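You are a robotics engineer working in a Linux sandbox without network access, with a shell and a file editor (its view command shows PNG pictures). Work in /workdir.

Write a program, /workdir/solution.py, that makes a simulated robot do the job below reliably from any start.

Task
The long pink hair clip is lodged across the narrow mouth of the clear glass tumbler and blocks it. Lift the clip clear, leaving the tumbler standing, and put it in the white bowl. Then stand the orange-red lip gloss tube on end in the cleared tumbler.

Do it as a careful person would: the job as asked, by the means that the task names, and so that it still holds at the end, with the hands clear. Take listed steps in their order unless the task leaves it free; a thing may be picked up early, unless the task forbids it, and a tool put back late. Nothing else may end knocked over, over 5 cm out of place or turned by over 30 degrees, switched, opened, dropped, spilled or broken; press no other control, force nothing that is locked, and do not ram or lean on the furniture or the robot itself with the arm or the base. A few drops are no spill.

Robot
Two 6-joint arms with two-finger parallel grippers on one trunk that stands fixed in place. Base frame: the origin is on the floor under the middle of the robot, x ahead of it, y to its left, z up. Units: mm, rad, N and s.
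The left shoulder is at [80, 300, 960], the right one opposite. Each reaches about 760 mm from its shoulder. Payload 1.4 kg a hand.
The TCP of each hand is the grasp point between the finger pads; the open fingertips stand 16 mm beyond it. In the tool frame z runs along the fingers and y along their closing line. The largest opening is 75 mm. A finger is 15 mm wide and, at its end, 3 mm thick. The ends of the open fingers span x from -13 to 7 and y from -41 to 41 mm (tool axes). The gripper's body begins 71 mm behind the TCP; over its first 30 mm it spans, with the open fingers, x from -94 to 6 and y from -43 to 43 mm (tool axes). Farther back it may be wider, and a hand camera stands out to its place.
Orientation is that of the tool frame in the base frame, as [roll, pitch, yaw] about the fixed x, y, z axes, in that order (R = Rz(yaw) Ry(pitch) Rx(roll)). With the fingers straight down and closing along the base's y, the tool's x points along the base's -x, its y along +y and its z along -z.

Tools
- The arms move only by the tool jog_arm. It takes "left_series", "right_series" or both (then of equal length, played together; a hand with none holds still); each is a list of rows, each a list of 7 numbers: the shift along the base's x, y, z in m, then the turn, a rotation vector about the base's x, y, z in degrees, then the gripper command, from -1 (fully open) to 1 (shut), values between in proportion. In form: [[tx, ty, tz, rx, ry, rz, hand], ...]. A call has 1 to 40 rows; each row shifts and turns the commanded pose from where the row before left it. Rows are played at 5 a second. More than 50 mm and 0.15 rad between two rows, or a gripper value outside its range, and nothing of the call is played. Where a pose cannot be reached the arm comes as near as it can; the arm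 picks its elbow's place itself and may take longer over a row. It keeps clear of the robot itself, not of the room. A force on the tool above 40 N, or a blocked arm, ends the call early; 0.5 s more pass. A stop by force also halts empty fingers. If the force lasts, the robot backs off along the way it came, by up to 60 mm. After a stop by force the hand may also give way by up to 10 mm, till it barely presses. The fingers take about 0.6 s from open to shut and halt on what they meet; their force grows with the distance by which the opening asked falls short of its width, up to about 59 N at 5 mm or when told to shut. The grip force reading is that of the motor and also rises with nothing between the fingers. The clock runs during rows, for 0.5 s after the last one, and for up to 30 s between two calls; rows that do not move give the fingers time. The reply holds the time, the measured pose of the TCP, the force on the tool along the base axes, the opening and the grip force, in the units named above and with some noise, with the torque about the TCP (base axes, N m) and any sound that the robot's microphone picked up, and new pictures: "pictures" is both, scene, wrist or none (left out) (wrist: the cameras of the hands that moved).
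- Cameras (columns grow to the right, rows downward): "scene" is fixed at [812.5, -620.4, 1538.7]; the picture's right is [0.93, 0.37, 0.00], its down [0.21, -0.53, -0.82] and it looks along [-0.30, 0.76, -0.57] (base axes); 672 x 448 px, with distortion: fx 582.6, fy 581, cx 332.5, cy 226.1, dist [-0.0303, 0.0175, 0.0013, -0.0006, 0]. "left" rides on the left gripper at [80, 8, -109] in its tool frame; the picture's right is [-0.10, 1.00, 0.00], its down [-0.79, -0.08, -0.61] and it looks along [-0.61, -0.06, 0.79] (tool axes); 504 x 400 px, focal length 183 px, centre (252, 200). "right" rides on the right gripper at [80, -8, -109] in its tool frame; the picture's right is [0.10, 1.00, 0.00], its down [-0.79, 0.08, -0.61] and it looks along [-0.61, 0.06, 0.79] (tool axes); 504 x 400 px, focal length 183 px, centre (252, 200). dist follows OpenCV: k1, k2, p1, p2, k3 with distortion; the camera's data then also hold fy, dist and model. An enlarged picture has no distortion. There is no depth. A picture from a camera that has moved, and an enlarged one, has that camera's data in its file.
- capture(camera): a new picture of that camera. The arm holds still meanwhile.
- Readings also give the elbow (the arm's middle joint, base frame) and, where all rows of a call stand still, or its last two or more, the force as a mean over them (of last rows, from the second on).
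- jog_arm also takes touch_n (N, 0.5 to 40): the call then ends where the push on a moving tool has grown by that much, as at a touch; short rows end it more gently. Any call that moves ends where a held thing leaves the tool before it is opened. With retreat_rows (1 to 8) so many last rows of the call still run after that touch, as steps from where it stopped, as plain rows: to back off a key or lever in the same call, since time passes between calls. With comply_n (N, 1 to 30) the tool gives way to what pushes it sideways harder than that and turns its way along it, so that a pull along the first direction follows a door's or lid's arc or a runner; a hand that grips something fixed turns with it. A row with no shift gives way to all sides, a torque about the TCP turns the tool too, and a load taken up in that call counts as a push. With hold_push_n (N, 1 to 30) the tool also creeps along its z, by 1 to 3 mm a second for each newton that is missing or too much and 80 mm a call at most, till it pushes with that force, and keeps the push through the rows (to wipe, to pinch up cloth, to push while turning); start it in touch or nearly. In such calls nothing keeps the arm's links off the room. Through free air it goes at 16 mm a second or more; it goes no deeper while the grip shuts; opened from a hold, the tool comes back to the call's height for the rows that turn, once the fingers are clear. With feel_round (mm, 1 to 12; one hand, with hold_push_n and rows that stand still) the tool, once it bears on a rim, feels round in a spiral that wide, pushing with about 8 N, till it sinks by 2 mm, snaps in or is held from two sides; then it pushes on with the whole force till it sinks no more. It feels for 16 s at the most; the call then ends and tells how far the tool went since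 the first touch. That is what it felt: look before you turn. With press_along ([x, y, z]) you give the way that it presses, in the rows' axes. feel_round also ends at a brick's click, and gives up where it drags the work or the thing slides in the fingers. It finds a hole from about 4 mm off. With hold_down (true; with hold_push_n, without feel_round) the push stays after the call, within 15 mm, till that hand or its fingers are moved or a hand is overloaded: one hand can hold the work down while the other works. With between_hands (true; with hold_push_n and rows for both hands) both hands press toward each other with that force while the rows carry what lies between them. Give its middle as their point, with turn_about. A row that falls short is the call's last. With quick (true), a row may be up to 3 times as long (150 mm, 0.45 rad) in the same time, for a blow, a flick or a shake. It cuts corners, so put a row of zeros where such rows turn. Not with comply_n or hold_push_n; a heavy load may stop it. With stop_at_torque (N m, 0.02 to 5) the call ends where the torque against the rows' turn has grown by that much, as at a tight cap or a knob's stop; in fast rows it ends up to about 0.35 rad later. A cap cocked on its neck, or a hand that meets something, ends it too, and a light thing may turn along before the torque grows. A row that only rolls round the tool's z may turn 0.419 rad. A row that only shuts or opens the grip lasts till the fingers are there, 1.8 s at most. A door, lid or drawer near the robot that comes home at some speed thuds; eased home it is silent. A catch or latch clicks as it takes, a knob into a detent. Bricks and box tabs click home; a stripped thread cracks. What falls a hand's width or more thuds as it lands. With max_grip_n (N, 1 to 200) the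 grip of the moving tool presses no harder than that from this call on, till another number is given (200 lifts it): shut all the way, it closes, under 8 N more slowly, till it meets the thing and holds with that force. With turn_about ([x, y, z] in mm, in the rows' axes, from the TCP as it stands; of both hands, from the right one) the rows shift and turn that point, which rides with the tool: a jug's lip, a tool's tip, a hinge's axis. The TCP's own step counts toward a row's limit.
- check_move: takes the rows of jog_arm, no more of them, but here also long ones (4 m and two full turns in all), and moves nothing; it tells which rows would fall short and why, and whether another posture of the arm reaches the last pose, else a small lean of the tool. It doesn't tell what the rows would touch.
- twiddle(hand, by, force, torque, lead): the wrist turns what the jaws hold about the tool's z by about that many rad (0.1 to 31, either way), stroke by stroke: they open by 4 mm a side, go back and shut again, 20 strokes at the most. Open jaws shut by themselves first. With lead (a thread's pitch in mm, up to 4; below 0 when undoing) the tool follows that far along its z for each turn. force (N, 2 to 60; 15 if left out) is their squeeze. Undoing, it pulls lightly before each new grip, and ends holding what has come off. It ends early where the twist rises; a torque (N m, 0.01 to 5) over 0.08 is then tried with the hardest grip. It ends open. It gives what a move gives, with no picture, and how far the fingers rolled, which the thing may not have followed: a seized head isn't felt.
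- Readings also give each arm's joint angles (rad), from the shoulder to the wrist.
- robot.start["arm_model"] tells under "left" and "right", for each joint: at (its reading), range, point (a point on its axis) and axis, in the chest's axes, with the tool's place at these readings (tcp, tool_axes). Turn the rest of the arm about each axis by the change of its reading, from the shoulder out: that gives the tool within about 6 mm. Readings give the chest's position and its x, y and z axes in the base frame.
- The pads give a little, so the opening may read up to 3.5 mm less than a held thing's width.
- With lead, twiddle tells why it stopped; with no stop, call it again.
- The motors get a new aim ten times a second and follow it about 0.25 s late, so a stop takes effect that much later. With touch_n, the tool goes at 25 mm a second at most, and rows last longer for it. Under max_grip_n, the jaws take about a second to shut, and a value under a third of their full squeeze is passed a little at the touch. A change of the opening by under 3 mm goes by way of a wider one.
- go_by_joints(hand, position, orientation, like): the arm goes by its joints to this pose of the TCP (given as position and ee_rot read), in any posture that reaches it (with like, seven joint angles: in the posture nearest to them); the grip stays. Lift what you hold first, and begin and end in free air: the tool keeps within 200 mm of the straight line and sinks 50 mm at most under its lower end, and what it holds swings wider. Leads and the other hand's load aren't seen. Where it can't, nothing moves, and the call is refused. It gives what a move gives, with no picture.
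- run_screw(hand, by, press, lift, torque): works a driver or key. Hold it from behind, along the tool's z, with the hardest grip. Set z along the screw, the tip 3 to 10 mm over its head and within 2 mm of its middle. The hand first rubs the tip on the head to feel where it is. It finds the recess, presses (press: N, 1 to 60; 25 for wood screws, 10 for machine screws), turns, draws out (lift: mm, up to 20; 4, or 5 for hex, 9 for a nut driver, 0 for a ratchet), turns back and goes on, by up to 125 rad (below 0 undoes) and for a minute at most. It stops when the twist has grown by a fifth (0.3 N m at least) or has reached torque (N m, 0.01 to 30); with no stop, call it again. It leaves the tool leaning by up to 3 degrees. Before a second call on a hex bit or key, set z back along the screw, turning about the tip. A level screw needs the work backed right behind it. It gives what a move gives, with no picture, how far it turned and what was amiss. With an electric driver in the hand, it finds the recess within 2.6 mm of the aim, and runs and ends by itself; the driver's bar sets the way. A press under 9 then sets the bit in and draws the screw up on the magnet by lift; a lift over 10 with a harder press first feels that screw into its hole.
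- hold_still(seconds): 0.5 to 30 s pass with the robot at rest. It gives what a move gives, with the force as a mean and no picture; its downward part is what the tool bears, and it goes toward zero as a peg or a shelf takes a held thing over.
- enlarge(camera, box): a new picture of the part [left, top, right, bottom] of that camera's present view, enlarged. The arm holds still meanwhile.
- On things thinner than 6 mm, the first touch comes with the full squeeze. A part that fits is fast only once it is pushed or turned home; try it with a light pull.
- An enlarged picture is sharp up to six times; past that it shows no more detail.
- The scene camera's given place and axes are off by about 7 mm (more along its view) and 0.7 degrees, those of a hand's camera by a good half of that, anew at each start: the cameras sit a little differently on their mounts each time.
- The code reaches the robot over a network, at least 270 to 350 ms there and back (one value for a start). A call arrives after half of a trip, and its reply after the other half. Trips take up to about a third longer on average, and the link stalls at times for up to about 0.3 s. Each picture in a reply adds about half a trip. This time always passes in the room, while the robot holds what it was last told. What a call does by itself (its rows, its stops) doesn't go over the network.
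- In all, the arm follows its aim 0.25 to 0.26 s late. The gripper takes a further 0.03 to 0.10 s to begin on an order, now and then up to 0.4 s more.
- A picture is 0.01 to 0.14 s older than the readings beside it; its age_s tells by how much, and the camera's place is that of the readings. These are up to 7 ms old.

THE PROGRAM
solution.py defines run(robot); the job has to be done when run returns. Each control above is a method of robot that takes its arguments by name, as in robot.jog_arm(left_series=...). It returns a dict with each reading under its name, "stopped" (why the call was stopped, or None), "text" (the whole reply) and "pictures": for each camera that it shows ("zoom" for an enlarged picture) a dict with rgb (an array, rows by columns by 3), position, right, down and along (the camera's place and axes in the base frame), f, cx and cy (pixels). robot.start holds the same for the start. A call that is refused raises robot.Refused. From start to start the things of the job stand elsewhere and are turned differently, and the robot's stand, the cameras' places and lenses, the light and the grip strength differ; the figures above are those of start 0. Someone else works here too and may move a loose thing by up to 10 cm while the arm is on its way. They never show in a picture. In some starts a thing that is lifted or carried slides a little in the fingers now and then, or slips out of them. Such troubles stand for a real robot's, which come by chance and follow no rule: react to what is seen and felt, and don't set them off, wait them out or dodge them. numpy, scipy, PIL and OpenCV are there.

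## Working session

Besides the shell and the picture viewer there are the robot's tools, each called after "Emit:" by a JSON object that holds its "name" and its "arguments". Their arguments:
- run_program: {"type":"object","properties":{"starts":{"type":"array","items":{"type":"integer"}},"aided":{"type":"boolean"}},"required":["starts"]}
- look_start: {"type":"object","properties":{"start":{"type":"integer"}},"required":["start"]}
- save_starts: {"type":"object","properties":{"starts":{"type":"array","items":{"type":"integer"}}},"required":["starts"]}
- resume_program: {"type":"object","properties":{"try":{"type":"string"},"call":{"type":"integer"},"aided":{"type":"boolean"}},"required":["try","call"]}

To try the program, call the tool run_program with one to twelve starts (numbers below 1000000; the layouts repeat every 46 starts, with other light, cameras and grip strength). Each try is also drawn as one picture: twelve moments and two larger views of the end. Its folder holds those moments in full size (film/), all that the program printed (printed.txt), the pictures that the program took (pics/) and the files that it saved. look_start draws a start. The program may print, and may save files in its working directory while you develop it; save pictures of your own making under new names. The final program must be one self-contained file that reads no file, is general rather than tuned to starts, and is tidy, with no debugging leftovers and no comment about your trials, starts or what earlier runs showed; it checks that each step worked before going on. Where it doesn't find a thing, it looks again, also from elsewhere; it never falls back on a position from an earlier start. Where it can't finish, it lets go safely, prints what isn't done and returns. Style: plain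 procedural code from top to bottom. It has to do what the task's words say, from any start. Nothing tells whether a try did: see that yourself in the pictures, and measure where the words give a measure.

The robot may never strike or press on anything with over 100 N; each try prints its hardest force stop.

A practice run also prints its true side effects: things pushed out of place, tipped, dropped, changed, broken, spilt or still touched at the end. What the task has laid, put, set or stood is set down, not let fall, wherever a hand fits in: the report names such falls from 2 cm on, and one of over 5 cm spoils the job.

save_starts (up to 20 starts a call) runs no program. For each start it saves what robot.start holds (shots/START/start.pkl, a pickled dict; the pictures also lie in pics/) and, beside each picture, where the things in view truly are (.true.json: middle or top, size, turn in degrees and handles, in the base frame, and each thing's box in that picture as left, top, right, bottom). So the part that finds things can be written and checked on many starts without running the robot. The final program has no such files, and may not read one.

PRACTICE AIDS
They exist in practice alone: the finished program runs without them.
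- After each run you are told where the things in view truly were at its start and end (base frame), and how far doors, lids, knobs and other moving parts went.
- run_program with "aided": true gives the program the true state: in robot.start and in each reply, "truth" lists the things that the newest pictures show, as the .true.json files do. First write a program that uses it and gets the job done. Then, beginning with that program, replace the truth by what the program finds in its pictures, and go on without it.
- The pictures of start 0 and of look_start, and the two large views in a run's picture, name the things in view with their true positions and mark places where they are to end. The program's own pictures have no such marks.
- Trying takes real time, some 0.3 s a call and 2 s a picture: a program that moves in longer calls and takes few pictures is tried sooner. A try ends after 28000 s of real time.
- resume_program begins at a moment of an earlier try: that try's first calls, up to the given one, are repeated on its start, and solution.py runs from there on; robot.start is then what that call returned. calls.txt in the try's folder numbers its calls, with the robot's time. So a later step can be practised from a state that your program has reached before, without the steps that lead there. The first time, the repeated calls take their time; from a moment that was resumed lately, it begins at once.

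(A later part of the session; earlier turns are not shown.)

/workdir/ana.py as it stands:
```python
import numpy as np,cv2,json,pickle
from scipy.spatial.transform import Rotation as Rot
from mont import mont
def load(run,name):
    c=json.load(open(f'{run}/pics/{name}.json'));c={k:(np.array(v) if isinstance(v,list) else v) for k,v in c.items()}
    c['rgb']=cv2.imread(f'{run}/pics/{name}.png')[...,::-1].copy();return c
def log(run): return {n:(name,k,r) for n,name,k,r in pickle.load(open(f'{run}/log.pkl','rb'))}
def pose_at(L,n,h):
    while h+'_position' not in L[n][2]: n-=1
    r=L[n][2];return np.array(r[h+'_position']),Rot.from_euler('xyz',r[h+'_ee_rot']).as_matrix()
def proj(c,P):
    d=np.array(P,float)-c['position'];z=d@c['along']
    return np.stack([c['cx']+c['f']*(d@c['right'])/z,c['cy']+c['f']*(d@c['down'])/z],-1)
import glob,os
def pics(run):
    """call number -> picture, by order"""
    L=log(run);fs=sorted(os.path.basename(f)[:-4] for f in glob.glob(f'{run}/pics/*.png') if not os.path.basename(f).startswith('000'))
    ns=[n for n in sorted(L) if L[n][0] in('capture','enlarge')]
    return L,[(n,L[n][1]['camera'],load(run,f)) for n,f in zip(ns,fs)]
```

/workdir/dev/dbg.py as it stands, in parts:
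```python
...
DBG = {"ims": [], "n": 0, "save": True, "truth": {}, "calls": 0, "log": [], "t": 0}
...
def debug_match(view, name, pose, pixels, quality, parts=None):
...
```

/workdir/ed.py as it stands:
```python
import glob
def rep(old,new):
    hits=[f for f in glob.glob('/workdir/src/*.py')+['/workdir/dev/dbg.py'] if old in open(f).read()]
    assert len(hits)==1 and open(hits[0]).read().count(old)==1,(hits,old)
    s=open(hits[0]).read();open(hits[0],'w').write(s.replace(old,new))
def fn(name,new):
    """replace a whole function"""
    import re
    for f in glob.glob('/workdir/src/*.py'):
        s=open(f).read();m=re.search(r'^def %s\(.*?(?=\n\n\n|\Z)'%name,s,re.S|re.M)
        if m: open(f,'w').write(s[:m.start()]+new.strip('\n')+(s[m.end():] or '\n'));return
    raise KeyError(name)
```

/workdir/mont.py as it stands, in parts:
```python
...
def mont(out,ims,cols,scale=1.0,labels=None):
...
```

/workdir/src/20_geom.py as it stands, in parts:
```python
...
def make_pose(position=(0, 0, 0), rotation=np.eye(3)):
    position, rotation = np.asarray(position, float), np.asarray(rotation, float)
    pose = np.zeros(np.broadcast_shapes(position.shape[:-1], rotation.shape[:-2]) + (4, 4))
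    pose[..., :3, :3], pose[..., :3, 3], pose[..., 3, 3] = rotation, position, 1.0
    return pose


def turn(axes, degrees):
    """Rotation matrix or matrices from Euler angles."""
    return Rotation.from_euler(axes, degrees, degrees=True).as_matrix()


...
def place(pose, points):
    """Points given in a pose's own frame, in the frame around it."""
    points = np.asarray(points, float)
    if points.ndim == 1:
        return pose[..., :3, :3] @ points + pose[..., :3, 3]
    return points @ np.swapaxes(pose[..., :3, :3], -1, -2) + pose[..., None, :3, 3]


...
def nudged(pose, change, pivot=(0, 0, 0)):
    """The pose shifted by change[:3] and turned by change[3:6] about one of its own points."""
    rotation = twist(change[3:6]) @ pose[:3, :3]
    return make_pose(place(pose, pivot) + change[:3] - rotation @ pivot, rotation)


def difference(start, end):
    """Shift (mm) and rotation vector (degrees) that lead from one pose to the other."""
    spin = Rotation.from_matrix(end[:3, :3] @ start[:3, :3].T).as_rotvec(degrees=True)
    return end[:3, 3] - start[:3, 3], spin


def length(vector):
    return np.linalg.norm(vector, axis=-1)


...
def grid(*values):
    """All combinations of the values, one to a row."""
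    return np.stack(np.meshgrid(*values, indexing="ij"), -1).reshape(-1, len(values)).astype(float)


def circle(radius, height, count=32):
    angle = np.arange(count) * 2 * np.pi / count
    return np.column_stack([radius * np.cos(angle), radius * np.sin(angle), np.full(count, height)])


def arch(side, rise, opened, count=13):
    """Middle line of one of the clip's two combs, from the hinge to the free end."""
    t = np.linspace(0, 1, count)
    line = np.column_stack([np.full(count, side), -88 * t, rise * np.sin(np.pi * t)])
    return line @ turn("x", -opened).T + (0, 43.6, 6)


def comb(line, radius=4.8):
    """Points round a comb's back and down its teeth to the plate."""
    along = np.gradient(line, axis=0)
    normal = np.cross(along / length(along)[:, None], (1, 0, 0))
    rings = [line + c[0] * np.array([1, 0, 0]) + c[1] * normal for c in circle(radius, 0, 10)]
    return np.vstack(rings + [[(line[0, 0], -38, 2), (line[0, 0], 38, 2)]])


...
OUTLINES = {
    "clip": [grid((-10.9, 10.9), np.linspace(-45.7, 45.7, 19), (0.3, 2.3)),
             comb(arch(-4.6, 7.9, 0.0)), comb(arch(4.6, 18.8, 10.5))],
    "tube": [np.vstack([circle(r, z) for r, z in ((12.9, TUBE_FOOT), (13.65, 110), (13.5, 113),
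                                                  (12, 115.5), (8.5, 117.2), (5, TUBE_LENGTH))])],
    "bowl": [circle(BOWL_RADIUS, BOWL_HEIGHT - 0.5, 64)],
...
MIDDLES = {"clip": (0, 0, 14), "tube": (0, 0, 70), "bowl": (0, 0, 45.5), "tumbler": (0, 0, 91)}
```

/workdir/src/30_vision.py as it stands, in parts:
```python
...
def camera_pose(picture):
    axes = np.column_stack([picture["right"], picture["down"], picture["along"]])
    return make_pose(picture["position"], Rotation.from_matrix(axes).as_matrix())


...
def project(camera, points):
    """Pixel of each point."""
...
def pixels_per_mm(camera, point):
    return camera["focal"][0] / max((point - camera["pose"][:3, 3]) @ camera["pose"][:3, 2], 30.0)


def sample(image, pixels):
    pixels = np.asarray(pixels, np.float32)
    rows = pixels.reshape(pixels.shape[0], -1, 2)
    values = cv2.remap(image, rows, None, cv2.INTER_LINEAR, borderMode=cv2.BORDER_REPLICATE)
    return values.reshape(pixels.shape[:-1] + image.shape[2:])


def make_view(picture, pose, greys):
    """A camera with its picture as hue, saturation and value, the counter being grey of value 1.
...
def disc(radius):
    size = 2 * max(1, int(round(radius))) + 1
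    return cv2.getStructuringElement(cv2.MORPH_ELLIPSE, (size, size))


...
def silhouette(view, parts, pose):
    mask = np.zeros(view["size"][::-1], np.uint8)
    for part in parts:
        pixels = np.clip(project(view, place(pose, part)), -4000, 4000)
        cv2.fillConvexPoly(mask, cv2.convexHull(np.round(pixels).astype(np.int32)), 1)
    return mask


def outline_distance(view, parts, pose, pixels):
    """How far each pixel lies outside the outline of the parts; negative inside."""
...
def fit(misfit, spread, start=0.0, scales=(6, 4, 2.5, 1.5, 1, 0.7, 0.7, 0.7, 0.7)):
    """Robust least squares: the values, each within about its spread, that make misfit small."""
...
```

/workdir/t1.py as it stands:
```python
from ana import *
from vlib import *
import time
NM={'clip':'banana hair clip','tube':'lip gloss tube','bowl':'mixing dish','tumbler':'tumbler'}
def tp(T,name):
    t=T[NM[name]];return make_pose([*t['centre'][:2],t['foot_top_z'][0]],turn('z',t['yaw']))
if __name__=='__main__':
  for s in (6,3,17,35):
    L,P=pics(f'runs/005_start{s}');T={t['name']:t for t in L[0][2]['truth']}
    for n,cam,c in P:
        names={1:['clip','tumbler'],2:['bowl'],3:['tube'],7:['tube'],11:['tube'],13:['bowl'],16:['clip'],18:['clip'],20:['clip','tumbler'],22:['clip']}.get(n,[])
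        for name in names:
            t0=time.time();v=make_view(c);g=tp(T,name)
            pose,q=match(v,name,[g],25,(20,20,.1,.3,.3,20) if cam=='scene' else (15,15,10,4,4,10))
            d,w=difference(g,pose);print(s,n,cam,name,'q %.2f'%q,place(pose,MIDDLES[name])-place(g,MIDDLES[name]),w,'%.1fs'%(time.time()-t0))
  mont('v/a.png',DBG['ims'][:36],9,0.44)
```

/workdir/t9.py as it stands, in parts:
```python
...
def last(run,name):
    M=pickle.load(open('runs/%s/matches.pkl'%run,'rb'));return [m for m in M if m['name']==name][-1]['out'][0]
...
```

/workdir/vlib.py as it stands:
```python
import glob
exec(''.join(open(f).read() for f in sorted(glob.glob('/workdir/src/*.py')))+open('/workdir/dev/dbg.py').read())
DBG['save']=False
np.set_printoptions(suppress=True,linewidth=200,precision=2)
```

```bash
cd /workdir && cat > cs.py <<'EOF'
from t1 import *
import sys
D=pickle.load(open('clipset.pkl','rb'))
BOX=grid((-11,11),(-46,46),(0,19))
def true_poses(T):
    t=T[NM['clip']];o=grid(np.arange(0,360,4),np.arange(0,360,2))
    if t['tilt']==0: R=turn('z',t['yaw'])[None]
    else:
        R=turn('ZXZ',np.column_stack([o[:,0],np.full(len(o),t['tilt']),o[:,1]]))
        yaw=np.degrees(np.arctan2(R[:,1,0],R[:,0,0]));R=R[abs((yaw-t['yaw']+180)%360-180)<2.5]
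    P=make_pose(np.array(t['centre'])-R@(0,0,9.5),R)
    z=place(P,np.vstack(OUTLINES['clip'][:2]))[...,2];e=abs(z.min(1)-t['foot_top_z'][0])+abs(z.max(1)-t['foot_top_z'][1])
    c=T.get('banana hair clip clasp')
    if c: e=0.5*e+length(place(P,(4.6,-2.6,19.5))-c['centre'])
    return P[e<e.min()+0.7]
corr={}
for d in D:
    d['held']=d['ms'][0]['pose'][2,3]<0
    pc=camera_pose(d['pic'])
    if not d['held']: corr[d['run'],d['cam']]=d['ms'][0]['pose']@np.linalg.inv(pc);d['W']=np.eye(4)
    else: d['W']=corr[d['run'],d['cam']]@pc@np.linalg.inv(d['ms'][0]['pose'])
def view_of(d):
    pic=dict(d['pic'],rgb=cv2.imdecode(d['pic']['png'],1))
    return dict(make_view(pic,make_pose((0,0,0)),[d['grey']] if d['grey'] is not None else []),pose=d['ms'][0]['pose'])
def error(d,pose):
    if 'P' not in d: d['P']=true_poses(d['T'])
    p=d['W']@pose
    a=np.degrees(Rotation.from_matrix(d['P'][:,:3,:3]@p[:3,:3].T).magnitude())
    return a.min(),length(place(p,(0,0,9.5))-d['T'][NM['clip']]['centre'])
def old_result(d):
    if not d['held']: return max((m['out'] for m in d['ms']),key=lambda o:o[1])
    best,to_beat=d['ms'][0]['guesses'][0],0.4
    for m in d['ms']:
        p,q=m['out']
        if q>to_beat: best=p
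        if q>to_beat or m['slack']<45: to_beat=max(to_beat,q+0.15)
    return best,to_beat-0.15
if __name__=='__main__':
    for key,sel in (('held',lambda d:d['held']),('28',lambda d:d['ms'][0]['slack'] in(28,30,55) and not d['held']),('20',lambda d:d['ms'][0]['slack']==20),('8',lambda d:d['ms'][0]['slack']==8 and not d['held'])):
        E=np.array([error(d,old_result(d)[0]) for d in D if sel(d)]);print(key,len(E),np.percentile(E,(50,75,90,97),axis=0).T.round(1).tolist())
    H=[]
    for d in D[::3]:
        p,q=old_result(d)
        if q>0.6 and d['cam']!='scene':
            v=view_of(d);px=project(v,place(p,np.vstack([arch(4.6,18.8,10.5,40)[3:-3],grid((-8,8),np.arange(-40,41,5),[1])])));ok=np.all((px>0)&(px<v['size']),1)
            H.append([np.percentile(sample(v[k],px[ok]),(10,50,90)) for k in('hue','saturation','value')])
    print(np.percentile(H,(2,25,50,75,98),axis=0).transpose(1,2,0))
EOF
python3 cs.py
```

```text
held 219 [[4.0, 9.4, 29.2, 101.3], [9.1, 15.1, 24.4, 37.2]]
28 190 [[5.3, 24.9, 87.7, 159.1], [9.8, 24.0, 42.7, 184.4]]
20 104 [[2.2, 3.5, 8.9, 88.1], [7.1, 13.2, 18.5, 30.9]]
8 99 [[2.0, 3.1, 5.2, 88.5], [6.9, 11.6, 14.4, 30.1]]
[[[-4.44  4.4   5.77  7.78 10.93]
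  [ 4.49  8.3   9.83 10.86 12.49]
  [ 8.47 11.04 12.6  14.23 55.94]]

 [[ 0.04  0.28  0.31  0.33  0.37]
  [ 0.29  0.35  0.37  0.39  0.42]
  [ 0.33  0.4   0.43  0.46  0.58]]

 [[ 0.27  0.49  0.7   0.93  1.47]
  [ 0.58  0.89  1.16  1.36  1.61]
  [ 0.82  1.34  1.59  1.72  1.96]]]
```

```bash
cd /workdir && cat > proto.py <<'EOF'
CLIP_BODY = [grid((-10.9, 10.9), (-45.7, 45.7), (0.3, 2.3))] + [
    part[first:first + 20] for part in OUTLINES["clip"][1:] for first in range(0, 120, 10)]
CLIP_POINTS = np.vstack(OUTLINES["clip"])
WAYS = circle(1, 0, 24)[:, :2]
PAR = dict(hue=9.0, neg=0.6, edge=0.09, pen=0.004, out=0.55, off=1.2)

def shrunk(view, point, most=2.2):
    """The view's camera and colours at no more than so many pixels per mm."""
    shrink = min(1.0, most / pixels_per_mm(view, point))
    colour = cv2.resize(view["colour"], None, fx=shrink, fy=shrink, interpolation=cv2.INTER_AREA)
    return dict(view, colour=colour, focal=view["focal"] * shrink, size=np.array(colour.shape[1::-1]),
                centre=(view["centre"] + 0.5) * shrink - 0.5)

def clip_edges(view, scale):
    hue, saturation, value = cv2.split(cv2.cvtColor(cv2.GaussianBlur(view["colour"], (0, 0), 0.3 * scale), cv2.COLOR_RGB2HSV))
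    pink = (np.interp((hue + 180) % 360 - 180, (-8, 0, 15, 21), (0, 1, 1, 0))
            * np.interp(saturation, (0.14, 0.25, 0.55, 0.68), (0, 1, 1, 0))
            * np.interp(value, (0.15, 0.4), (0, 1))).astype(np.float32)
    image = cv2.GaussianBlur(np.log(view["colour"] + 0.25), (0, 0), 0.4 * scale)
    gx, gy = (cv2.Sobel(image, cv2.CV_32F, *order) * scale / 8 for order in ((1, 0), (0, 1)))
    pixels = np.dstack(np.meshgrid(*map(np.arange, view["size"])))
    maps = []
    for way in WAYS:
        x, y = way.tolist()
        sharp = np.clip((length(x * gx + y * gy) - 1.5 * length(y * gx - x * gy)) / PAR['edge'] / 3, 0, 1)
        inner, outer = (sample(pink, pixels + out * scale * way) for out in (-PAR['off'], PAR['off']))
        maps.append(inner * sharp * (1 - PAR['out'] * outer) - PAR['neg'] * (1 - inner))
    view['pink'] = pink
    return np.array(maps)

def contour(view, pose, scale):
    mask = silhouette(view, CLIP_BODY, pose)
    pixels = np.vstack([np.zeros((0, 2), int)] + [c[:, 0] for c in cv2.findContours(mask, cv2.RETR_LIST, cv2.CHAIN_APPROX_NONE)[0]])
    pixels = pixels[np.all((pixels > 1) & (pixels < view["size"] - 2), axis=1)][::3]
    soft = cv2.GaussianBlur(mask.astype(np.float32), (0, 0), 1.3)
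    u, v = pixels.T
    normals = np.column_stack([soft[v, u - 1] - soft[v, u + 1], soft[v - 1, u] - soft[v + 1, u]])
    return pixels, normals / (length(normals)[:, None] + 1e-9)

def vote(maps, pixels, normals, reach):
    votes = np.zeros((2 * reach + 1, 2 * reach + 1), np.float32)
    for (u, v), way in zip(np.round(pixels).astype(int) - reach, (normals @ WAYS.T).argmax(1)):
        part = maps[way][max(v, 0):max(v + len(votes), 0), max(u, 0):max(u + len(votes), 0)]
        votes[max(-v, 0):, max(-u, 0):][:part.shape[0], :part.shape[1]] += part
    return votes

def trace(full, guess, starts, slack, spread, pivot=MIDDLES["clip"], keep=4):
    middle = place(guess, MIDDLES["clip"])
    view = shrunk(full, middle)
    scale, spread = pixels_per_mm(view, middle), np.asarray(spread, float)
    maps = clip_edges(view, scale)
    lenient = [cv2.dilate(each, disc(1)) for each in maps]
    reach = int(slack * scale)
    offsets = np.dstack(np.meshgrid(*[np.arange(-reach, reach + 1)] * 2)) @ view["pose"][:3, :2].T
    unit = 250 * scale / 3
    trials = []
    for change in starts:
        pose = nudged(guess, change, pivot)
        shifts = change[:3] + offsets / pixels_per_mm(view, place(pose, MIDDLES["clip"]))
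        votes = cv2.GaussianBlur(vote(lenient, *contour(view, pose, scale), reach), (3, 3), 0) / unit
        votes = votes - PAR['pen'] * (length(shifts / spread[:3]) ** 2 + length(change[3:] / spread[3:]) ** 2)
        trials.append((votes.max(), np.r_[shifts.reshape(-1, 3)[votes.argmax()], change[3:]]))
    steps = np.linspace(-2, 2, 17) * scale
    def refine(change):
        for again in (1, 1, 1, 0):
            pose = nudged(guess, change, pivot)
            pixels, normals = contour(view, pose, scale)
            if len(pixels) < 20: return -9, 0.0, pose, pixels
            lines = pixels[:, None] + steps[:, None] * normals[:, None]
            ways = (normals @ WAYS.T).argmax(1)
            answers = sample(maps.reshape(-1, maps.shape[2]), lines + np.outer(ways, (0, maps.shape[1]))[:, None])
            answers = answers - 0.06 * (steps / scale) ** 2
            weights = np.exp(12 * answers)
            misses = weights @ steps / weights.sum(1)
            found = answers.max(1) > 0.2
            edge = (pixels + misses[:, None] * normals)[found]
            if not again or found.sum() < 12: break
            points = CLIP_POINTS[KDTree(project(view, place(pose, CLIP_POINTS))).query(pixels[found])[1]]
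            aim = project(view, place(pose, points)) + edge - pixels[found]
            change = fit(lambda c: ((project(view, place(nudged(guess, c, pivot), points)) - aim) * normals[found]).sum(1) / scale,
                         spread, change, scales=(1, 0.7))
        support = answers[:, 5:12].max(1)
        return support.sum() / unit - PAR['pen'] * length(change / spread) ** 2, support.mean(), pose, edge
    results = [refine(change) for _, change in sorted(trials, key=lambda t: -t[0])[:keep]]
    score, quality, pose, edge = max(results, key=lambda r: r[0])
    debug_match(full, "clip", pose, (edge + 0.5) * full["focal"] / view["focal"] - 0.5, quality, CLIP_BODY)
    return pose, quality, score
EOF
cat > c1.py <<'EOF'
from cs import *
exec(open('proto.py').read())
for a in sys.argv[2:]: k,x=a.split('=');PAR[k]=float(x)
sl=list(map(int,sys.argv[1].split(',')));R=[];keep=[]
for d in D:
    m=d['ms'][0]
    if d['held'] or round(m['slack']) not in sl: continue
    e0=error(d,m['guesses'][0])
    if e0[0]>20 or e0[1]>40: continue
    v=view_of(d);g=m['guesses'][0];t0=time.time()
    ray=place(g,MIDDLES['clip'])-v['pose'][:3,3];n=int(min(m['slack'],20)/length(ray)/0.04+0.5)
    starts=[np.r_[f*ray,0,0,a] for f,a in grid(np.arange(-n,n+1)*0.04,(-4,0,4))]
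    p,q,s=trace(v,g,starts,m['slack'],m['spread'])
    R.append((*error(d,m['out'][0]),m['out'][1],*error(d,p),q,s,length(place(p,MIDDLES['clip'])-place(m['out'][0],MIDDLES['clip'])),time.time()-t0))
    r=R[-1]
    if r[7]>3.5 or r[3]>6 or q<0.45: print(d['run'],d['n'],np.round(r,2));keep.append(DBG['ims'][-1])
    DBG['ims']=[]
print(len(R));print(np.percentile(R,(3,25,50,75,90,97),axis=0));mont('v/a.png',keep[:20],5,0.64)
EOF
python3 c1.py 20,8
```

```text
008_1 18 [ 1.13 14.01  0.87  0.68  8.76  0.68  0.43  5.3   0.28]
008_1 19 [ 1.71 11.01  0.2   2.34  7.1   0.43  0.2   4.57  0.11]
008_1 24 [ 2.   16.22  0.71  0.87  9.67  0.67  0.43  6.44  0.3 ]
008_1 25 [ 2.62 12.75  0.2   2.72 10.84  0.32  0.14  2.04  0.16]
008_1 30 [ 1.32 13.73  0.89  0.76  6.24  0.69  0.45  7.47  0.33]
008_1 31 [ 1.7  12.98  0.2   2.11  6.21  0.43  0.19  7.24  0.17]
008_1 37 [0.87 6.73 0.2  1.12 4.41 0.49 0.25 4.09 0.15]
008_1 42 [ 1.74 15.57  0.72  0.6   5.89  0.69  0.44  9.77  0.29]
008_1 43 [ 2.66 10.67  0.17  2.17  8.85  0.41  0.19  2.59  0.15]
008_1 48 [ 1.38 13.48  0.88  0.52  6.99  0.68  0.43  6.59  0.29]
008_1 49 [ 2.17 12.68  0.2   2.16  7.1   0.42  0.19  6.28  0.14]
008_1 54 [ 2.52 16.45  0.69  1.58  8.57  0.7   0.44  7.78  0.31]
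008_1 55 [ 3.38 12.2   0.14  2.84  8.54  0.41  0.18  6.01  0.16]
008_15 9 [1.13 3.69 0.87 0.55 6.26 0.62 0.54 3.72 0.45]
008_9 20 [2.88 7.1  0.91 1.62 4.93 0.63 0.59 5.88 0.38]
009_1 13 [1.49 6.22 0.54 1.83 5.8  0.16 0.07 3.12 0.14]
009_4 9 [2.22 6.59 0.62 2.32 9.57 0.56 0.36 3.67 0.34]
009_4 10 [ 3.41  9.75  0.6   3.42 11.81  0.4   0.19  2.26  0.15]
010_10 10 [1.92 4.94 0.51 2.03 2.92 0.26 0.12 2.26 0.15]
010_15 13 [1.74 8.14 0.7  0.57 9.29 0.36 0.18 1.36 0.15]
011_13 13 [3.14 2.53 0.89 3.11 2.5  0.44 0.42 1.29 0.19]
011_16 9 [0.86 7.42 0.76 3.39 9.02 0.48 0.41 4.44 0.33]
011_27 10 [ 1.16 11.15  0.25  7.22 16.94 -0.06 -0.07 14.22  0.13]
011_27 16 [6.01 3.62 0.57 1.42 2.67 0.13 0.07 4.43 0.1 ]
011_38 10 [0.19 4.99 0.92 0.25 8.06 0.73 0.53 4.09 0.18]
012_68 10 [ 5.71 11.69  0.71  6.42 11.69  0.66  0.47  0.4   0.17]
013_11 10 [ 1.92  7.05  0.84  1.9  10.04  0.64  0.43  3.59  0.21]
013_11 34 [ 4.26 16.83  0.77 10.01 11.58  0.55  0.61  6.87  0.63]
013_11 35 [11.68 13.78  0.51  6.3   8.84  0.42  0.44  7.86  0.39]
013_11 54 [ 5.02 11.68  0.77  3.91 11.59  0.3   0.32  0.68  0.57]
013_11 55 [7.99 6.95 0.77 7.3  7.8  0.34 0.36 1.46 0.35]
013_11 75 [ 2.   18.11  0.73  1.59 13.29  0.33  0.35  5.25  0.46]
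013_11 76 [ 4.36 13.43  0.74  4.   10.74  0.39  0.35  3.1   0.29]
013_11 109 [2.5  8.96 0.71 8.19 7.88 0.6  0.56 1.4  0.34]
013_14 9 [0.74 8.25 0.95 0.59 9.97 0.76 0.61 4.08 0.49]
014_11 9 [1.59 4.6  0.9  1.54 6.37 0.66 0.55 4.01 0.46]
014_11 10 [1.39 5.68 0.83 1.39 9.24 0.63 0.41 4.49 0.21]
014_11 25 [ 1.15  6.85  0.86  1.17 11.31  0.59  0.38  5.5   0.21]
014_14 9 [ 0.92  8.33  0.95  1.06 10.6   0.74  0.6   5.31  0.45]
014_14 33 [ 1.83 18.62  0.88  1.85 14.5   0.59  0.39  7.68  0.34]
014_14 34 [ 1.98 19.55  0.91  1.09 16.94  0.61  0.4   4.34  0.21]
014_21 25 [ 1.7  10.58  0.47  1.41 19.9  -0.2  -0.18 12.59  0.29]
015_26 36 [ 5.84 14.5   0.88  2.61  9.36  0.66  0.52  5.6   0.29]
015_26 37 [ 3.63 13.68  0.82  7.63 11.67  0.38  0.24  2.21  0.12]
015_33 14 [2.34 7.39 0.91 1.26 9.42 0.55 0.51 3.53 0.41]
016_0 9 [2.88 5.27 0.86 2.92 6.43 0.55 0.45 3.85 0.3 ]
016_0 10 [2.06 5.24 0.68 2.76 4.78 0.46 0.26 4.43 0.14]
016_10 9 [8.49 2.95 0.71 0.74 5.3  0.51 0.33 8.05 0.24]
016_10 10 [ 0.79  5.8   0.41  3.37  4.38 -0.02 -0.02  9.34  0.11]
016_16 9 [ 9.05 18.07  0.61  2.73  9.22  0.38  0.45  9.38  0.46]
016_16 10 [ 5.13 11.46  0.55  5.12  6.05  0.4   0.38  8.93  0.24]
016_26 11 [1.89 3.35 0.89 1.31 3.1  0.44 0.41 3.29 0.37]
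188
[[ 0.67  2.38  0.2   0.56  2.61  0.28  0.14  0.22  0.13]
 [ 1.31  4.66  0.83  1.34  4.59  0.55  0.41  0.94  0.19]
 [ 1.95  6.46  0.89  2.    6.65  0.61  0.47  1.62  0.29]
 [ 2.88 11.14  0.93  2.94 10.08  0.69  0.53  3.1   0.39]
 [ 4.13 14.09  0.96  3.94 13.26  0.74  0.58  5.53  0.45]
 [ 5.9  17.93  0.97  6.35 16.94  0.78  0.62  8.39  0.48]]
```

View /workdir/v/a.png

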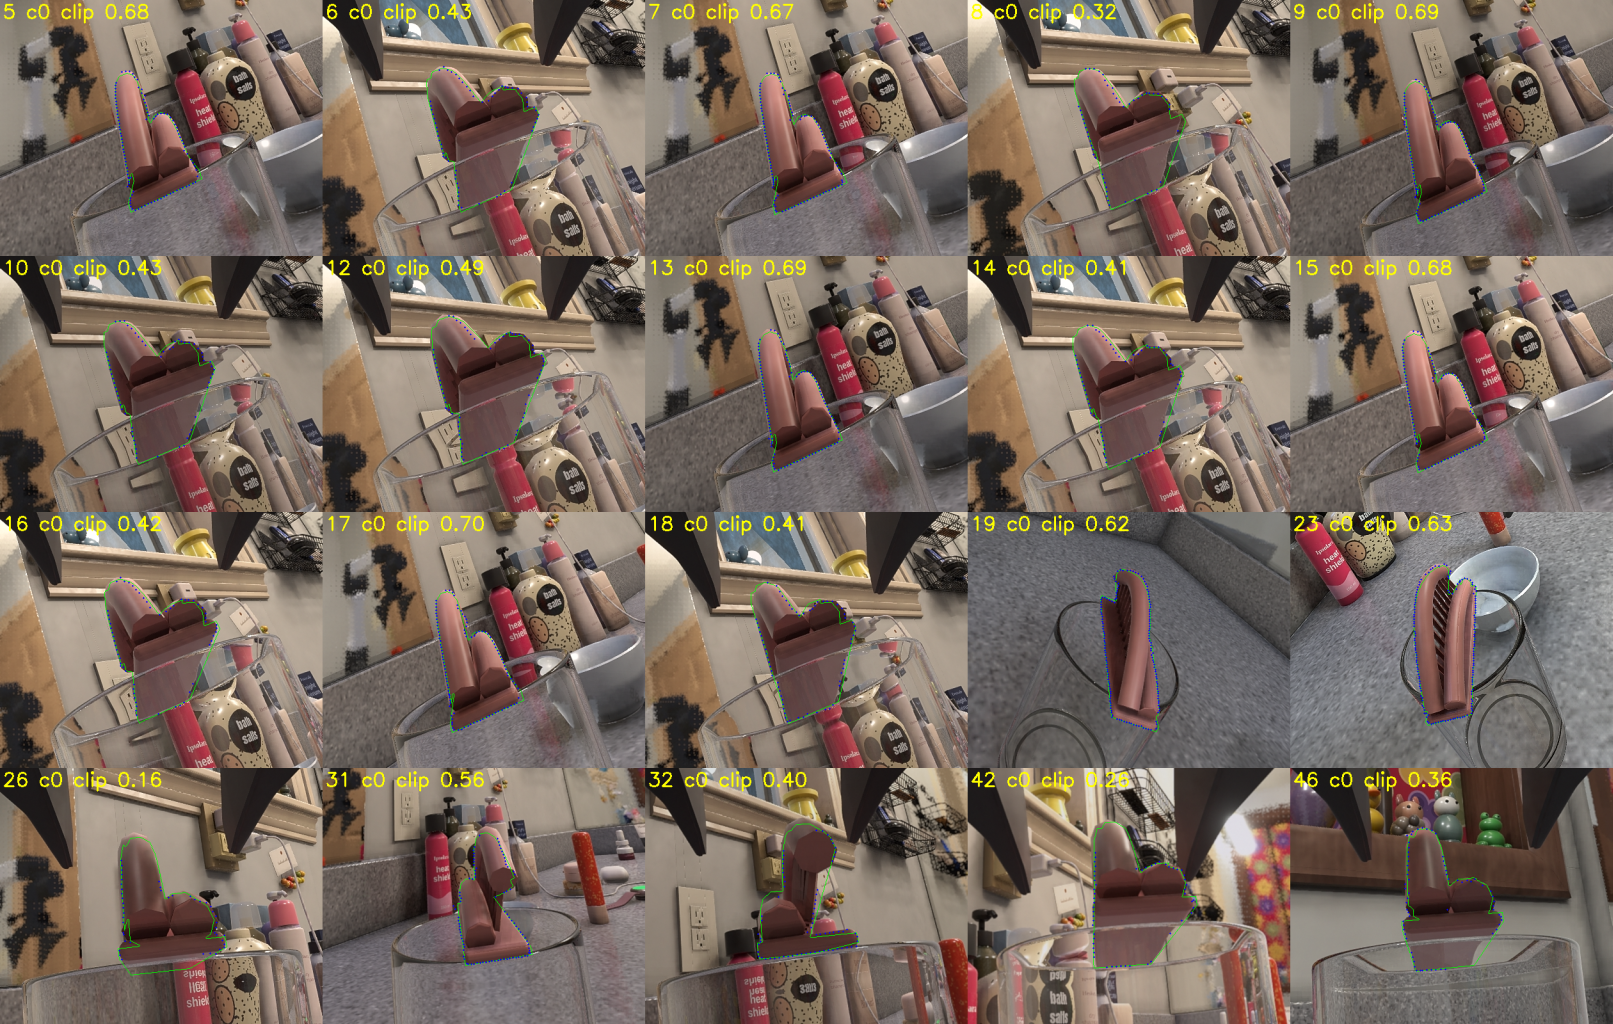

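```bash
cd /workdir && python3 - <<'EOF'
s=open('proto.py').read()
s=s.replace("(-8, 0, 15, 21)","(PAR['h0']-8, PAR['h0'], 15, 21)").replace("(0.14, 0.25, 0.55, 0.68)","(PAR['s0']-0.11, PAR['s0'], 0.55, 0.68)").replace("(0.15, 0.4)","(0.12, PAR['v0'])").replace("PAR = dict(","PAR = dict(h0=-4,s0=0.22,v0=0.3,")
open('proto.py','w').write(s)
EOF
cat > c2.py <<'EOF'
from cs import *
exec(open('proto.py').read())
from scipy.optimize import least_squares
names='hw hl z0 z1 r side1 side2 rise1 rise2 open hy hz ln r2'.split()
x0=np.array([10.9,45.7,0.3,2.3,4.8,-4.6,4.6,7.9,18.8,10.5,43.6,6,88,4.8])
def model(x):
    hw,hl,z0,z1,r,s1,s2,r1,r2,op,hy,hz,ln,rr=x;t=np.linspace(0,1,13);parts=[grid((-hw,hw),(-hl,hl),(z0,z1))]
    for s,ri,o,rad in((s1,r1,0,r),(s2,r2,op,rr)):
        c=comb(np.column_stack([np.full(13,s),-ln*t,ri*np.sin(np.pi*t)])@turn('x',-o).T+(0,hy,hz),rad);parts+=[c[f:f+20] for f in range(0,120,10)]
    return parts
S=[]
real=debug_match
def debug_match(view,name,pose,pixels,q,parts=None): DBG['px']=pixels
for d in D[::5]:
    m=d['ms'][0]
    if d['held'] or m['slack']>30 or m['out'][1]<0.85: continue
    v=view_of(d);p,q,s=trace(v,m['out'][0],[np.zeros(6)],2,m['spread'])
    S.append(({k:v[k] for k in('pose','focal','centre','dist','size')},p,DBG['px'],pixels_per_mm(v,place(p,MIDDLES['clip']))))
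print(len(S));x=x0.copy();C=np.zeros((len(S),6))
for it in range(4):
    A=np.diag(np.where(np.arange(14)==1,1e4,np.where(np.isin(np.arange(14),(2,)),1e4,1.0)));b=A@(x-x0);tot=[]
    ms=[model(x+0.05*e) for e in np.eye(14)];m0=model(x);keep=[]
    for i,(v,p,px,sc) in enumerate(S):
        f=lambda parts,c:outline_distance(v,parts,nudged(p,c,MIDDLES['clip']),px)/sc
        r=f(m0,C[i]);w=1/(1+(r/0.5)**2)**.5;Jp=np.column_stack([(f(m0,C[i]+0.05*e)-r)/0.05*w for e in np.eye(6)]);Jx=np.column_stack([(f(mm,C[i])-r)/0.05*w for mm in ms])
        Pi=np.linalg.solve(Jp.T@Jp+np.eye(6)*.01,Jp.T);Jr=Jx-Jp@Pi@Jx;A+=Jr.T@Jr;b+=Jr.T@(r*w-Jp@Pi@(r*w));keep.append((Pi,r*w,Jx));tot+=list(abs(r))
    dx=-np.linalg.solve(A,b);x+=dx
    for i,(Pi,r,Jx) in enumerate(keep): C[i]-=Pi@(r+Jx@dx)
    print(np.mean(tot).round(3),dict(zip(names,x.round(2).tolist())))
EOF
python3 c2.py
```

```text
43
0.248 {'hw': 10.79, 'hl': 45.7, 'z0': 0.3, 'z1': 2.42, 'r': 4.92, 'side1': -4.7, 'side2': 4.74, 'rise1': 7.46, 'rise2': 19.14, 'open': 10.65, 'hy': 43.6, 'hz': 5.94, 'ln': 88.36, 'r2': 4.82}
0.223 {'hw': 10.7, 'hl': 45.7, 'z0': 0.3, 'z1': 2.54, 'r': 4.92, 'side1': -4.77, 'side2': 4.79, 'rise1': 7.39, 'rise2': 19.27, 'open': 10.7, 'hy': 43.66, 'hz': 5.92, 'ln': 88.58, 'r2': 4.83}
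0.215 {'hw': 10.64, 'hl': 45.7, 'z0': 0.3, 'z1': 2.64, 'r': 4.9, 'side1': -4.85, 'side2': 4.81, 'rise1': 7.37, 'rise2': 19.32, 'open': 10.71, 'hy': 43.68, 'hz': 5.94, 'ln': 88.74, 'r2': 4.84}
0.212 {'hw': 10.61, 'hl': 45.7, 'z0': 0.3, 'z1': 2.68, 'r': 4.93, 'side1': -4.87, 'side2': 4.81, 'rise1': 7.38, 'rise2': 19.4, 'open': 10.78, 'hy': 43.71, 'hz': 5.86, 'ln': 88.81, 'r2': 4.85}
```

```bash
cd /workdir && cat > /tmp/e.py <<'EOF'
from ed import *
rep("-88 * t","-88.8 * t");rep("(0, 43.6, 6)","(0, 43.7, 5.9)");rep("radius=4.8","radius=4.9")
rep("grid((-10.9, 10.9), np.linspace(-45.7, 45.7, 19), (0.3, 2.3))","grid((-10.8, 10.8), np.linspace(-45.7, 45.7, 19), (0.3, 2.7))")
rep("comb(arch(-4.6, 7.9, 0.0)), comb(arch(4.6, 18.8, 10.5))","comb(arch(-4.8, 7.4, 0.0)), comb(arch(4.8, 19.4, 10.8))")
EOF
python3 /tmp/e.py; sed -i 's/grid((-10.9, 10.9), (-45.7, 45.7), (0.3, 2.3))/OUTLINES["clip"][0]/' proto.py; cat > c3.py <<'EOF'
from cs import *
exec(open('proto.py').read())
for a in sys.argv[1:]: k,x=a.split('=');PAR[k]=float(x)
R=[];keep=[];last={}
for d in D:
    m=d['ms'][0]
    if not d['held']: last.pop(d['run'],None);continue
    v=view_of(d);g=last.get(d['run'],m['guesses'][0]);t0=time.time()
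    others=[x['guesses'][0] for x in d['ms'][1:] if x['slack']==12]
    ray=place(g,MIDDLES['clip'])-v['pose'][:3,3];pivot=np.linalg.inv(g)[:3,3];outs=[]
    for gg in [g]+[o for o in others if length(difference(g,o)[1])>5]:
        starts=[np.r_[f*ray,0,a,0] for f,a in grid(np.arange(-2,5)*0.05,np.arange(-60,61,7.5))]
        outs.append((*trace(v,gg,starts,25,(8,1.5,8,4,15,4),pivot),DBG['ims'][-1]))
    p,q,s,im=max(outs,key=lambda o:o[2]);last[d['run']]=p
    R.append((*error(d,old_result(d)[0]),*error(d,p),q,s,length(place(p,pivot)-place(g,pivot)),difference(g,p)[1][1],time.time()-t0))
    r=R[-1]
    if r[2]>10 or q<0.1: print(d['run'],d['n'],np.round(r,2)[:-1]);keep.append(im)
    DBG['ims']=[]
print(len(R));print(np.percentile(R,(3,25,50,75,90,97),axis=0));mont('v/a.png',keep[:24],6,0.52)
EOF
python3 c3.py | sed -E 's/ +/ /g'
```

```text
008_15 13 [51.47 7.77 42.36 14.69 -0.01 -0.04 12.11 6.58]
008_15 16 [93.93 36.23 89.36 67.61 0.07 0.01 17.89 -2.16]
008_15 19 [60.07 40.23 80.48 77.3 0.18 0.07 15.72 4.39]
008_15 22 [66.36 39.9 33.73 19.72 0.61 0.25 7.87 57.94]
008_15 24 [66.73 36.91 23.3 15.3 0.77 0.32 12.85 14. ]
008_15 29 [61.66 43.13 21.84 17.98 0.69 0.3 3.78 0.73]
008_15 32 [61.29 26.3 21.48 7.19 0.78 0.37 1.94 -1.83]
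008_15 34 [109.95 31.48 96.1 10.87 0.79 0.39 3.33 5.95]
008_32 13 [ 1.82 6.48 19.01 24.36 0.17 0.02 23.78 4.64]
008_32 15 [23.15 19.37 55.25 22.05 -0.02 -0.02 4.18 11.48]
008_32 18 [59.36 37.57 29.11 54.18 -0.17 -0.1 12.56 5.9 ]
010_24 17 [21.19 10.69 13.87 5.71 0.53 0.33 6.54 -2.54]
010_27 22 [158.86 21.86 10.07 10.95 0.5 0.33 5.89 1.07]
010_32 14 [22.23 5.53 37.64 26.11 0.28 0.08 22.87 38.52]
011_29 17 [25.67 17.45 13.67 14.71 0.47 0.28 6.81 -1.36]
011_38 22 [ 2.34 12.88 10.27 17.96 0.5 0.33 2.92 5.6 ]
012_57 18 [ 11.05 9.79 15.53 20.88 0.22 0.13 11.41 -12.02]
012_72 18 [ 7.27 3.32 11.57 2.26 0.45 0.35 0.87 -2.22]
013_11 80 [ 14.62 24.07 19.42 14.28 -0.03 -0.1 33.75 -15.05]
013_11 113 [26.86 15.75 23.82 23.59 0.35 0.24 27.68 0.45]
013_14 43 [ 9.3 16.04 12.19 12.45 0.33 0.15 7.72 -7.23]
013_18 22 [ 4.29 10.27 12.87 14.02 0.32 0.17 10.23 15.49]
013_18 26 [ 4.24 9.93 14.61 15.77 0.37 0.2 1.11 0.56]
013_22 43 [171.16 38.35 173.36 18.15 0.37 0.2 12.91 -27.44]
013_22 46 [171.18 38.61 173.04 17.59 0.34 0.25 1.29 1.36]
013_22 50 [173.53 25.84 177.82 11.72 0.58 0.33 17.39 -8.55]
014_11 15 [ 1.07 4.88 13.58 14.69 0.25 0.14 11.72 -10.85]
014_11 41 [ 5.82 18.97 10.89 22.79 0.54 0.32 4.9 7.71]
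014_14 38 [14.74 16.28 18.25 8.92 0.4 0.22 12.04 -9.09]
014_14 42 [ 17.04 34.22 36.43 54.35 0.34 0.16 4.35 -21.26]
015_17 41 [12.72 18.49 9. 16.39 -0.05 -0.07 21.46 3.9 ]
015_26 42 [21.22 23.57 18.14 17.25 0. -0.02 9.47 10.61]
015_26 45 [21.22 23.56 17.48 12.52 0.08 0.04 4.83 -0.69]
015_26 49 [21.61 11.38 18.02 3.75 0.01 0. 3.53 1.81]
015_30 28 [ 27.44 19.02 14.61 15.29 0.52 0.37 12.34 -25.94]
016_0 42 [ 40.12 16.77 26.51 17.63 0.38 0.25 9.83 -26.41]
016_26 17 [ 6.85 3.28 10.01 4.37 0.47 0.33 4.98 -11.03]
016_39 25 [ 3.62 10.21 13.5 11.6 0.59 0.37 5.53 9.55]
016_9 22 [ 6.88 6.46 11.7 5.96 0.44 0.32 4.16 -11.45]
219
[[ 0.61 2.43 0.64 2.97 0.04 0.01 0.31 -26.88 0.66]
 [ 2.05 5.88 2.28 6.47 0.42 0.26 1.41 -1.39 0.81]
 [ 4.01 9.13 4.39 9.75 0.49 0.33 2.93 0.2 0.97]
 [ 9.42 15.1 7.48 13.68 0.57 0.38 6.27 2.19 1.09]
 [ 29.86 24.36 17.59 19.25 0.61 0.42 12.24 6.55 1.52]
 [101.3 37.25 48.29 25.76 0.68 0.47 19.53 13.7 1.93]]
```

View /workdir/v/a.png

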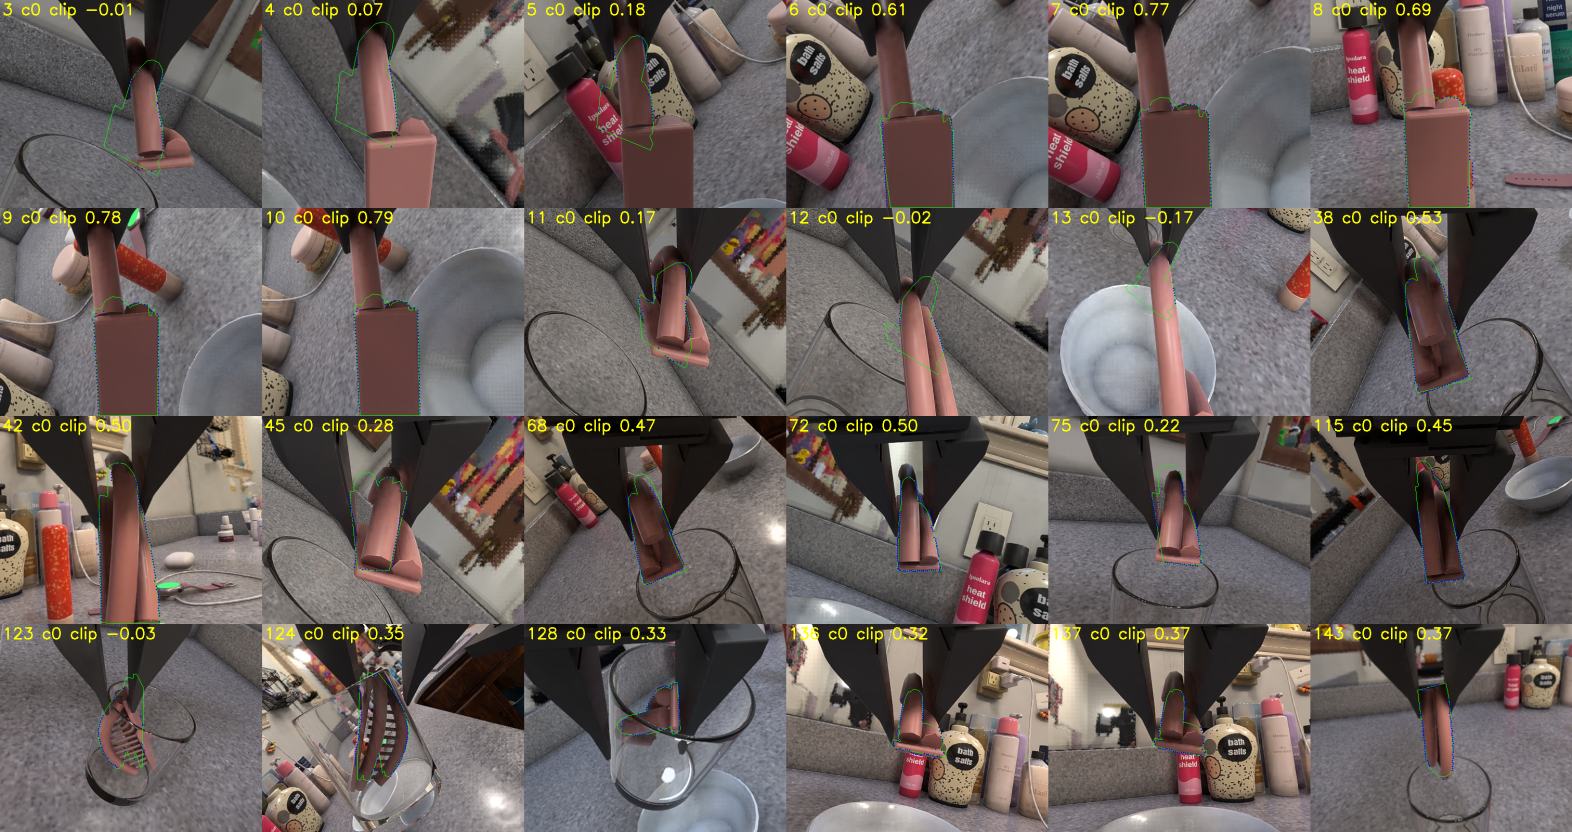

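```bash
cd /workdir && python3 - <<'EOF'
s=open('proto.py').read()
s=s.replace("""        maps.append(inner * sharp * (1 - PAR['out'] * outer) - PAR['neg'] * (1 - inner))""","""        shade = sample(dark, pixels - PAR['off'] * scale * way)
        maps.append(np.maximum(inner, PAR['de'] * shade) * sharp * (1 - PAR['out'] * outer) - PAR['neg'] * (1 - np.maximum(inner, PAR['dn'] * shade)))""")
s=s.replace("    maps = []\n","    maps = []\n    dark = np.interp(value, (0.4, 0.7), (1, 0)).astype(np.float32)\n").replace("PAR = dict(","PAR = dict(de=0,dn=0,sw=15,sk=4,sl=8,quiet=0,")
open('proto.py','w').write(s)
s=open('c3.py').read()
s=s.replace("    v=view_of(d);g=last","    if d['run'][:3]=='008' or d['n']>37 and d['run'][:3] in('013','014','015'): continue\n    v=view_of(d);g=last").replace("(8,1.5,8,4,15,4)","(PAR['sl'],1.5,PAR['sl'],PAR['sk'],PAR['sw'],PAR['sk'])")
s=s.replace("print(d['run'],d['n'],np.round(r,2)[:-1])","print(d['run'],d['n'],round(r[2]),end='; ')").replace("print(len(R));print(np.percentile(R,(3,25,50,75,90,97),axis=0))","R=np.array(R);print('\\n',sys.argv[1:],len(R),R.mean(0)[:4],(R[:,:4]>(12,20,12,20)).sum(0),np.percentile(R[:,4],(1,5,50)))")
open('c3.py','w').write(s)
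EOF
(python3 c3.py de=0 dn=0.8 sk=7; python3 c3.py de=0.6 dn=0.5 sk=7 pen=0.008) > /tmp/o1 & (python3 c3.py de=0.4 dn=0.7 sk=7; python3 c3.py de=0.4 dn=0.7 sk=7 pen=0.008) > /tmp/o2; wait; cat /tmp/o1 /tmp/o2
```

```text
010_24 17 14; 010_32 14 40; 010_32 18 46; 011_29 17 18; 011_29 21 11; 012_57 18 13; 012_60 22 12; 012_64 30 11; 012_72 18 12; 014_11 15 42; 015_30 28 15; 
 ['de=0', 'dn=0.8', 'sk=7'] 190 [9.04 9.94 4.59 9.78] [26 17  7 11] [0.25 0.34 0.52]
010_24 17 17; 010_32 14 26; 010_32 18 21; 011_29 17 21; 011_29 21 12; 012_57 18 17; 012_64 30 11; 012_72 15 10; 014_11 15 19; 015_30 23 12; 015_30 28 12; 
 ['de=0.6', 'dn=0.5', 'sk=7', 'pen=0.008'] 190 [9.04 9.94 4.01 9.57] [26 17  7 10] [0.25 0.33 0.52]
010_24 17 14; 010_27 22 10; 010_32 14 40; 010_32 18 44; 011_29 17 24; 011_29 21 13; 012_57 18 17; 012_64 30 11; 012_72 15 10; 012_72 18 11; 014_11 15 41; 015_30 28 11; 016_0 42 28; 016_39 25 13; 
 ['de=0.4', 'dn=0.7', 'sk=7'] 190 [9.04 9.94 4.58 9.83] [26 17  9 12] [0.27 0.35 0.53]
010_24 17 19; 010_32 14 26; 010_32 18 19; 011_29 17 21; 012_57 18 37; 012_57 21 37; 012_57 25 49; 012_64 30 11; 012_72 15 10; 012_72 18 11; 014_11 15 19; 015_30 28 11; 015_33 27 13; 
 ['de=0.4', 'dn=0.7', 'sk=7', 'pen=0.008'] 190 [9.04 9.94 4.54 9.43] [26 17  9  8] [0.27 0.31 0.52]
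```

```bash
cd /workdir && python3 c3.py de=0.6 dn=0.5 sk=7 pen=0.008 >/dev/null; python3 - <<'EOF'
from cs import *
for d in D:
    if (d['run'],d['n']) in (('010_24',17),('010_32',14),('011_29',17),('012_57',18),('014_11',15)):
        g=d['ms'][0]['guesses'][0];error(d,g);print(d['run'],[m['slack'] for m in d['ms']],d['reading']['left_grip_width'],[np.round(difference(m['guesses'][0],np.linalg.inv(d['W'])@d['P'][0])[1]) for m in d['ms'] if m['slack']==12])
EOF
```

```text
010_24 [12, 45, 55] 22.1 [array([21., -3., -8.])]
010_32 [12, 45, 55] 21.1 [array([-14.,   5.,  18.])]
011_29 [12, 45, 55] 22.5 [array([ 24.,  -1., -12.])]
012_57 [12, 12, 45, 55] 21.0 [array([-9.,  1., 13.]), array([7., 2., 9.])]
014_11 [12, 12, 45, 55] 21.3 [array([-10.,   2.,  12.]), array([6., 2., 9.])]
```

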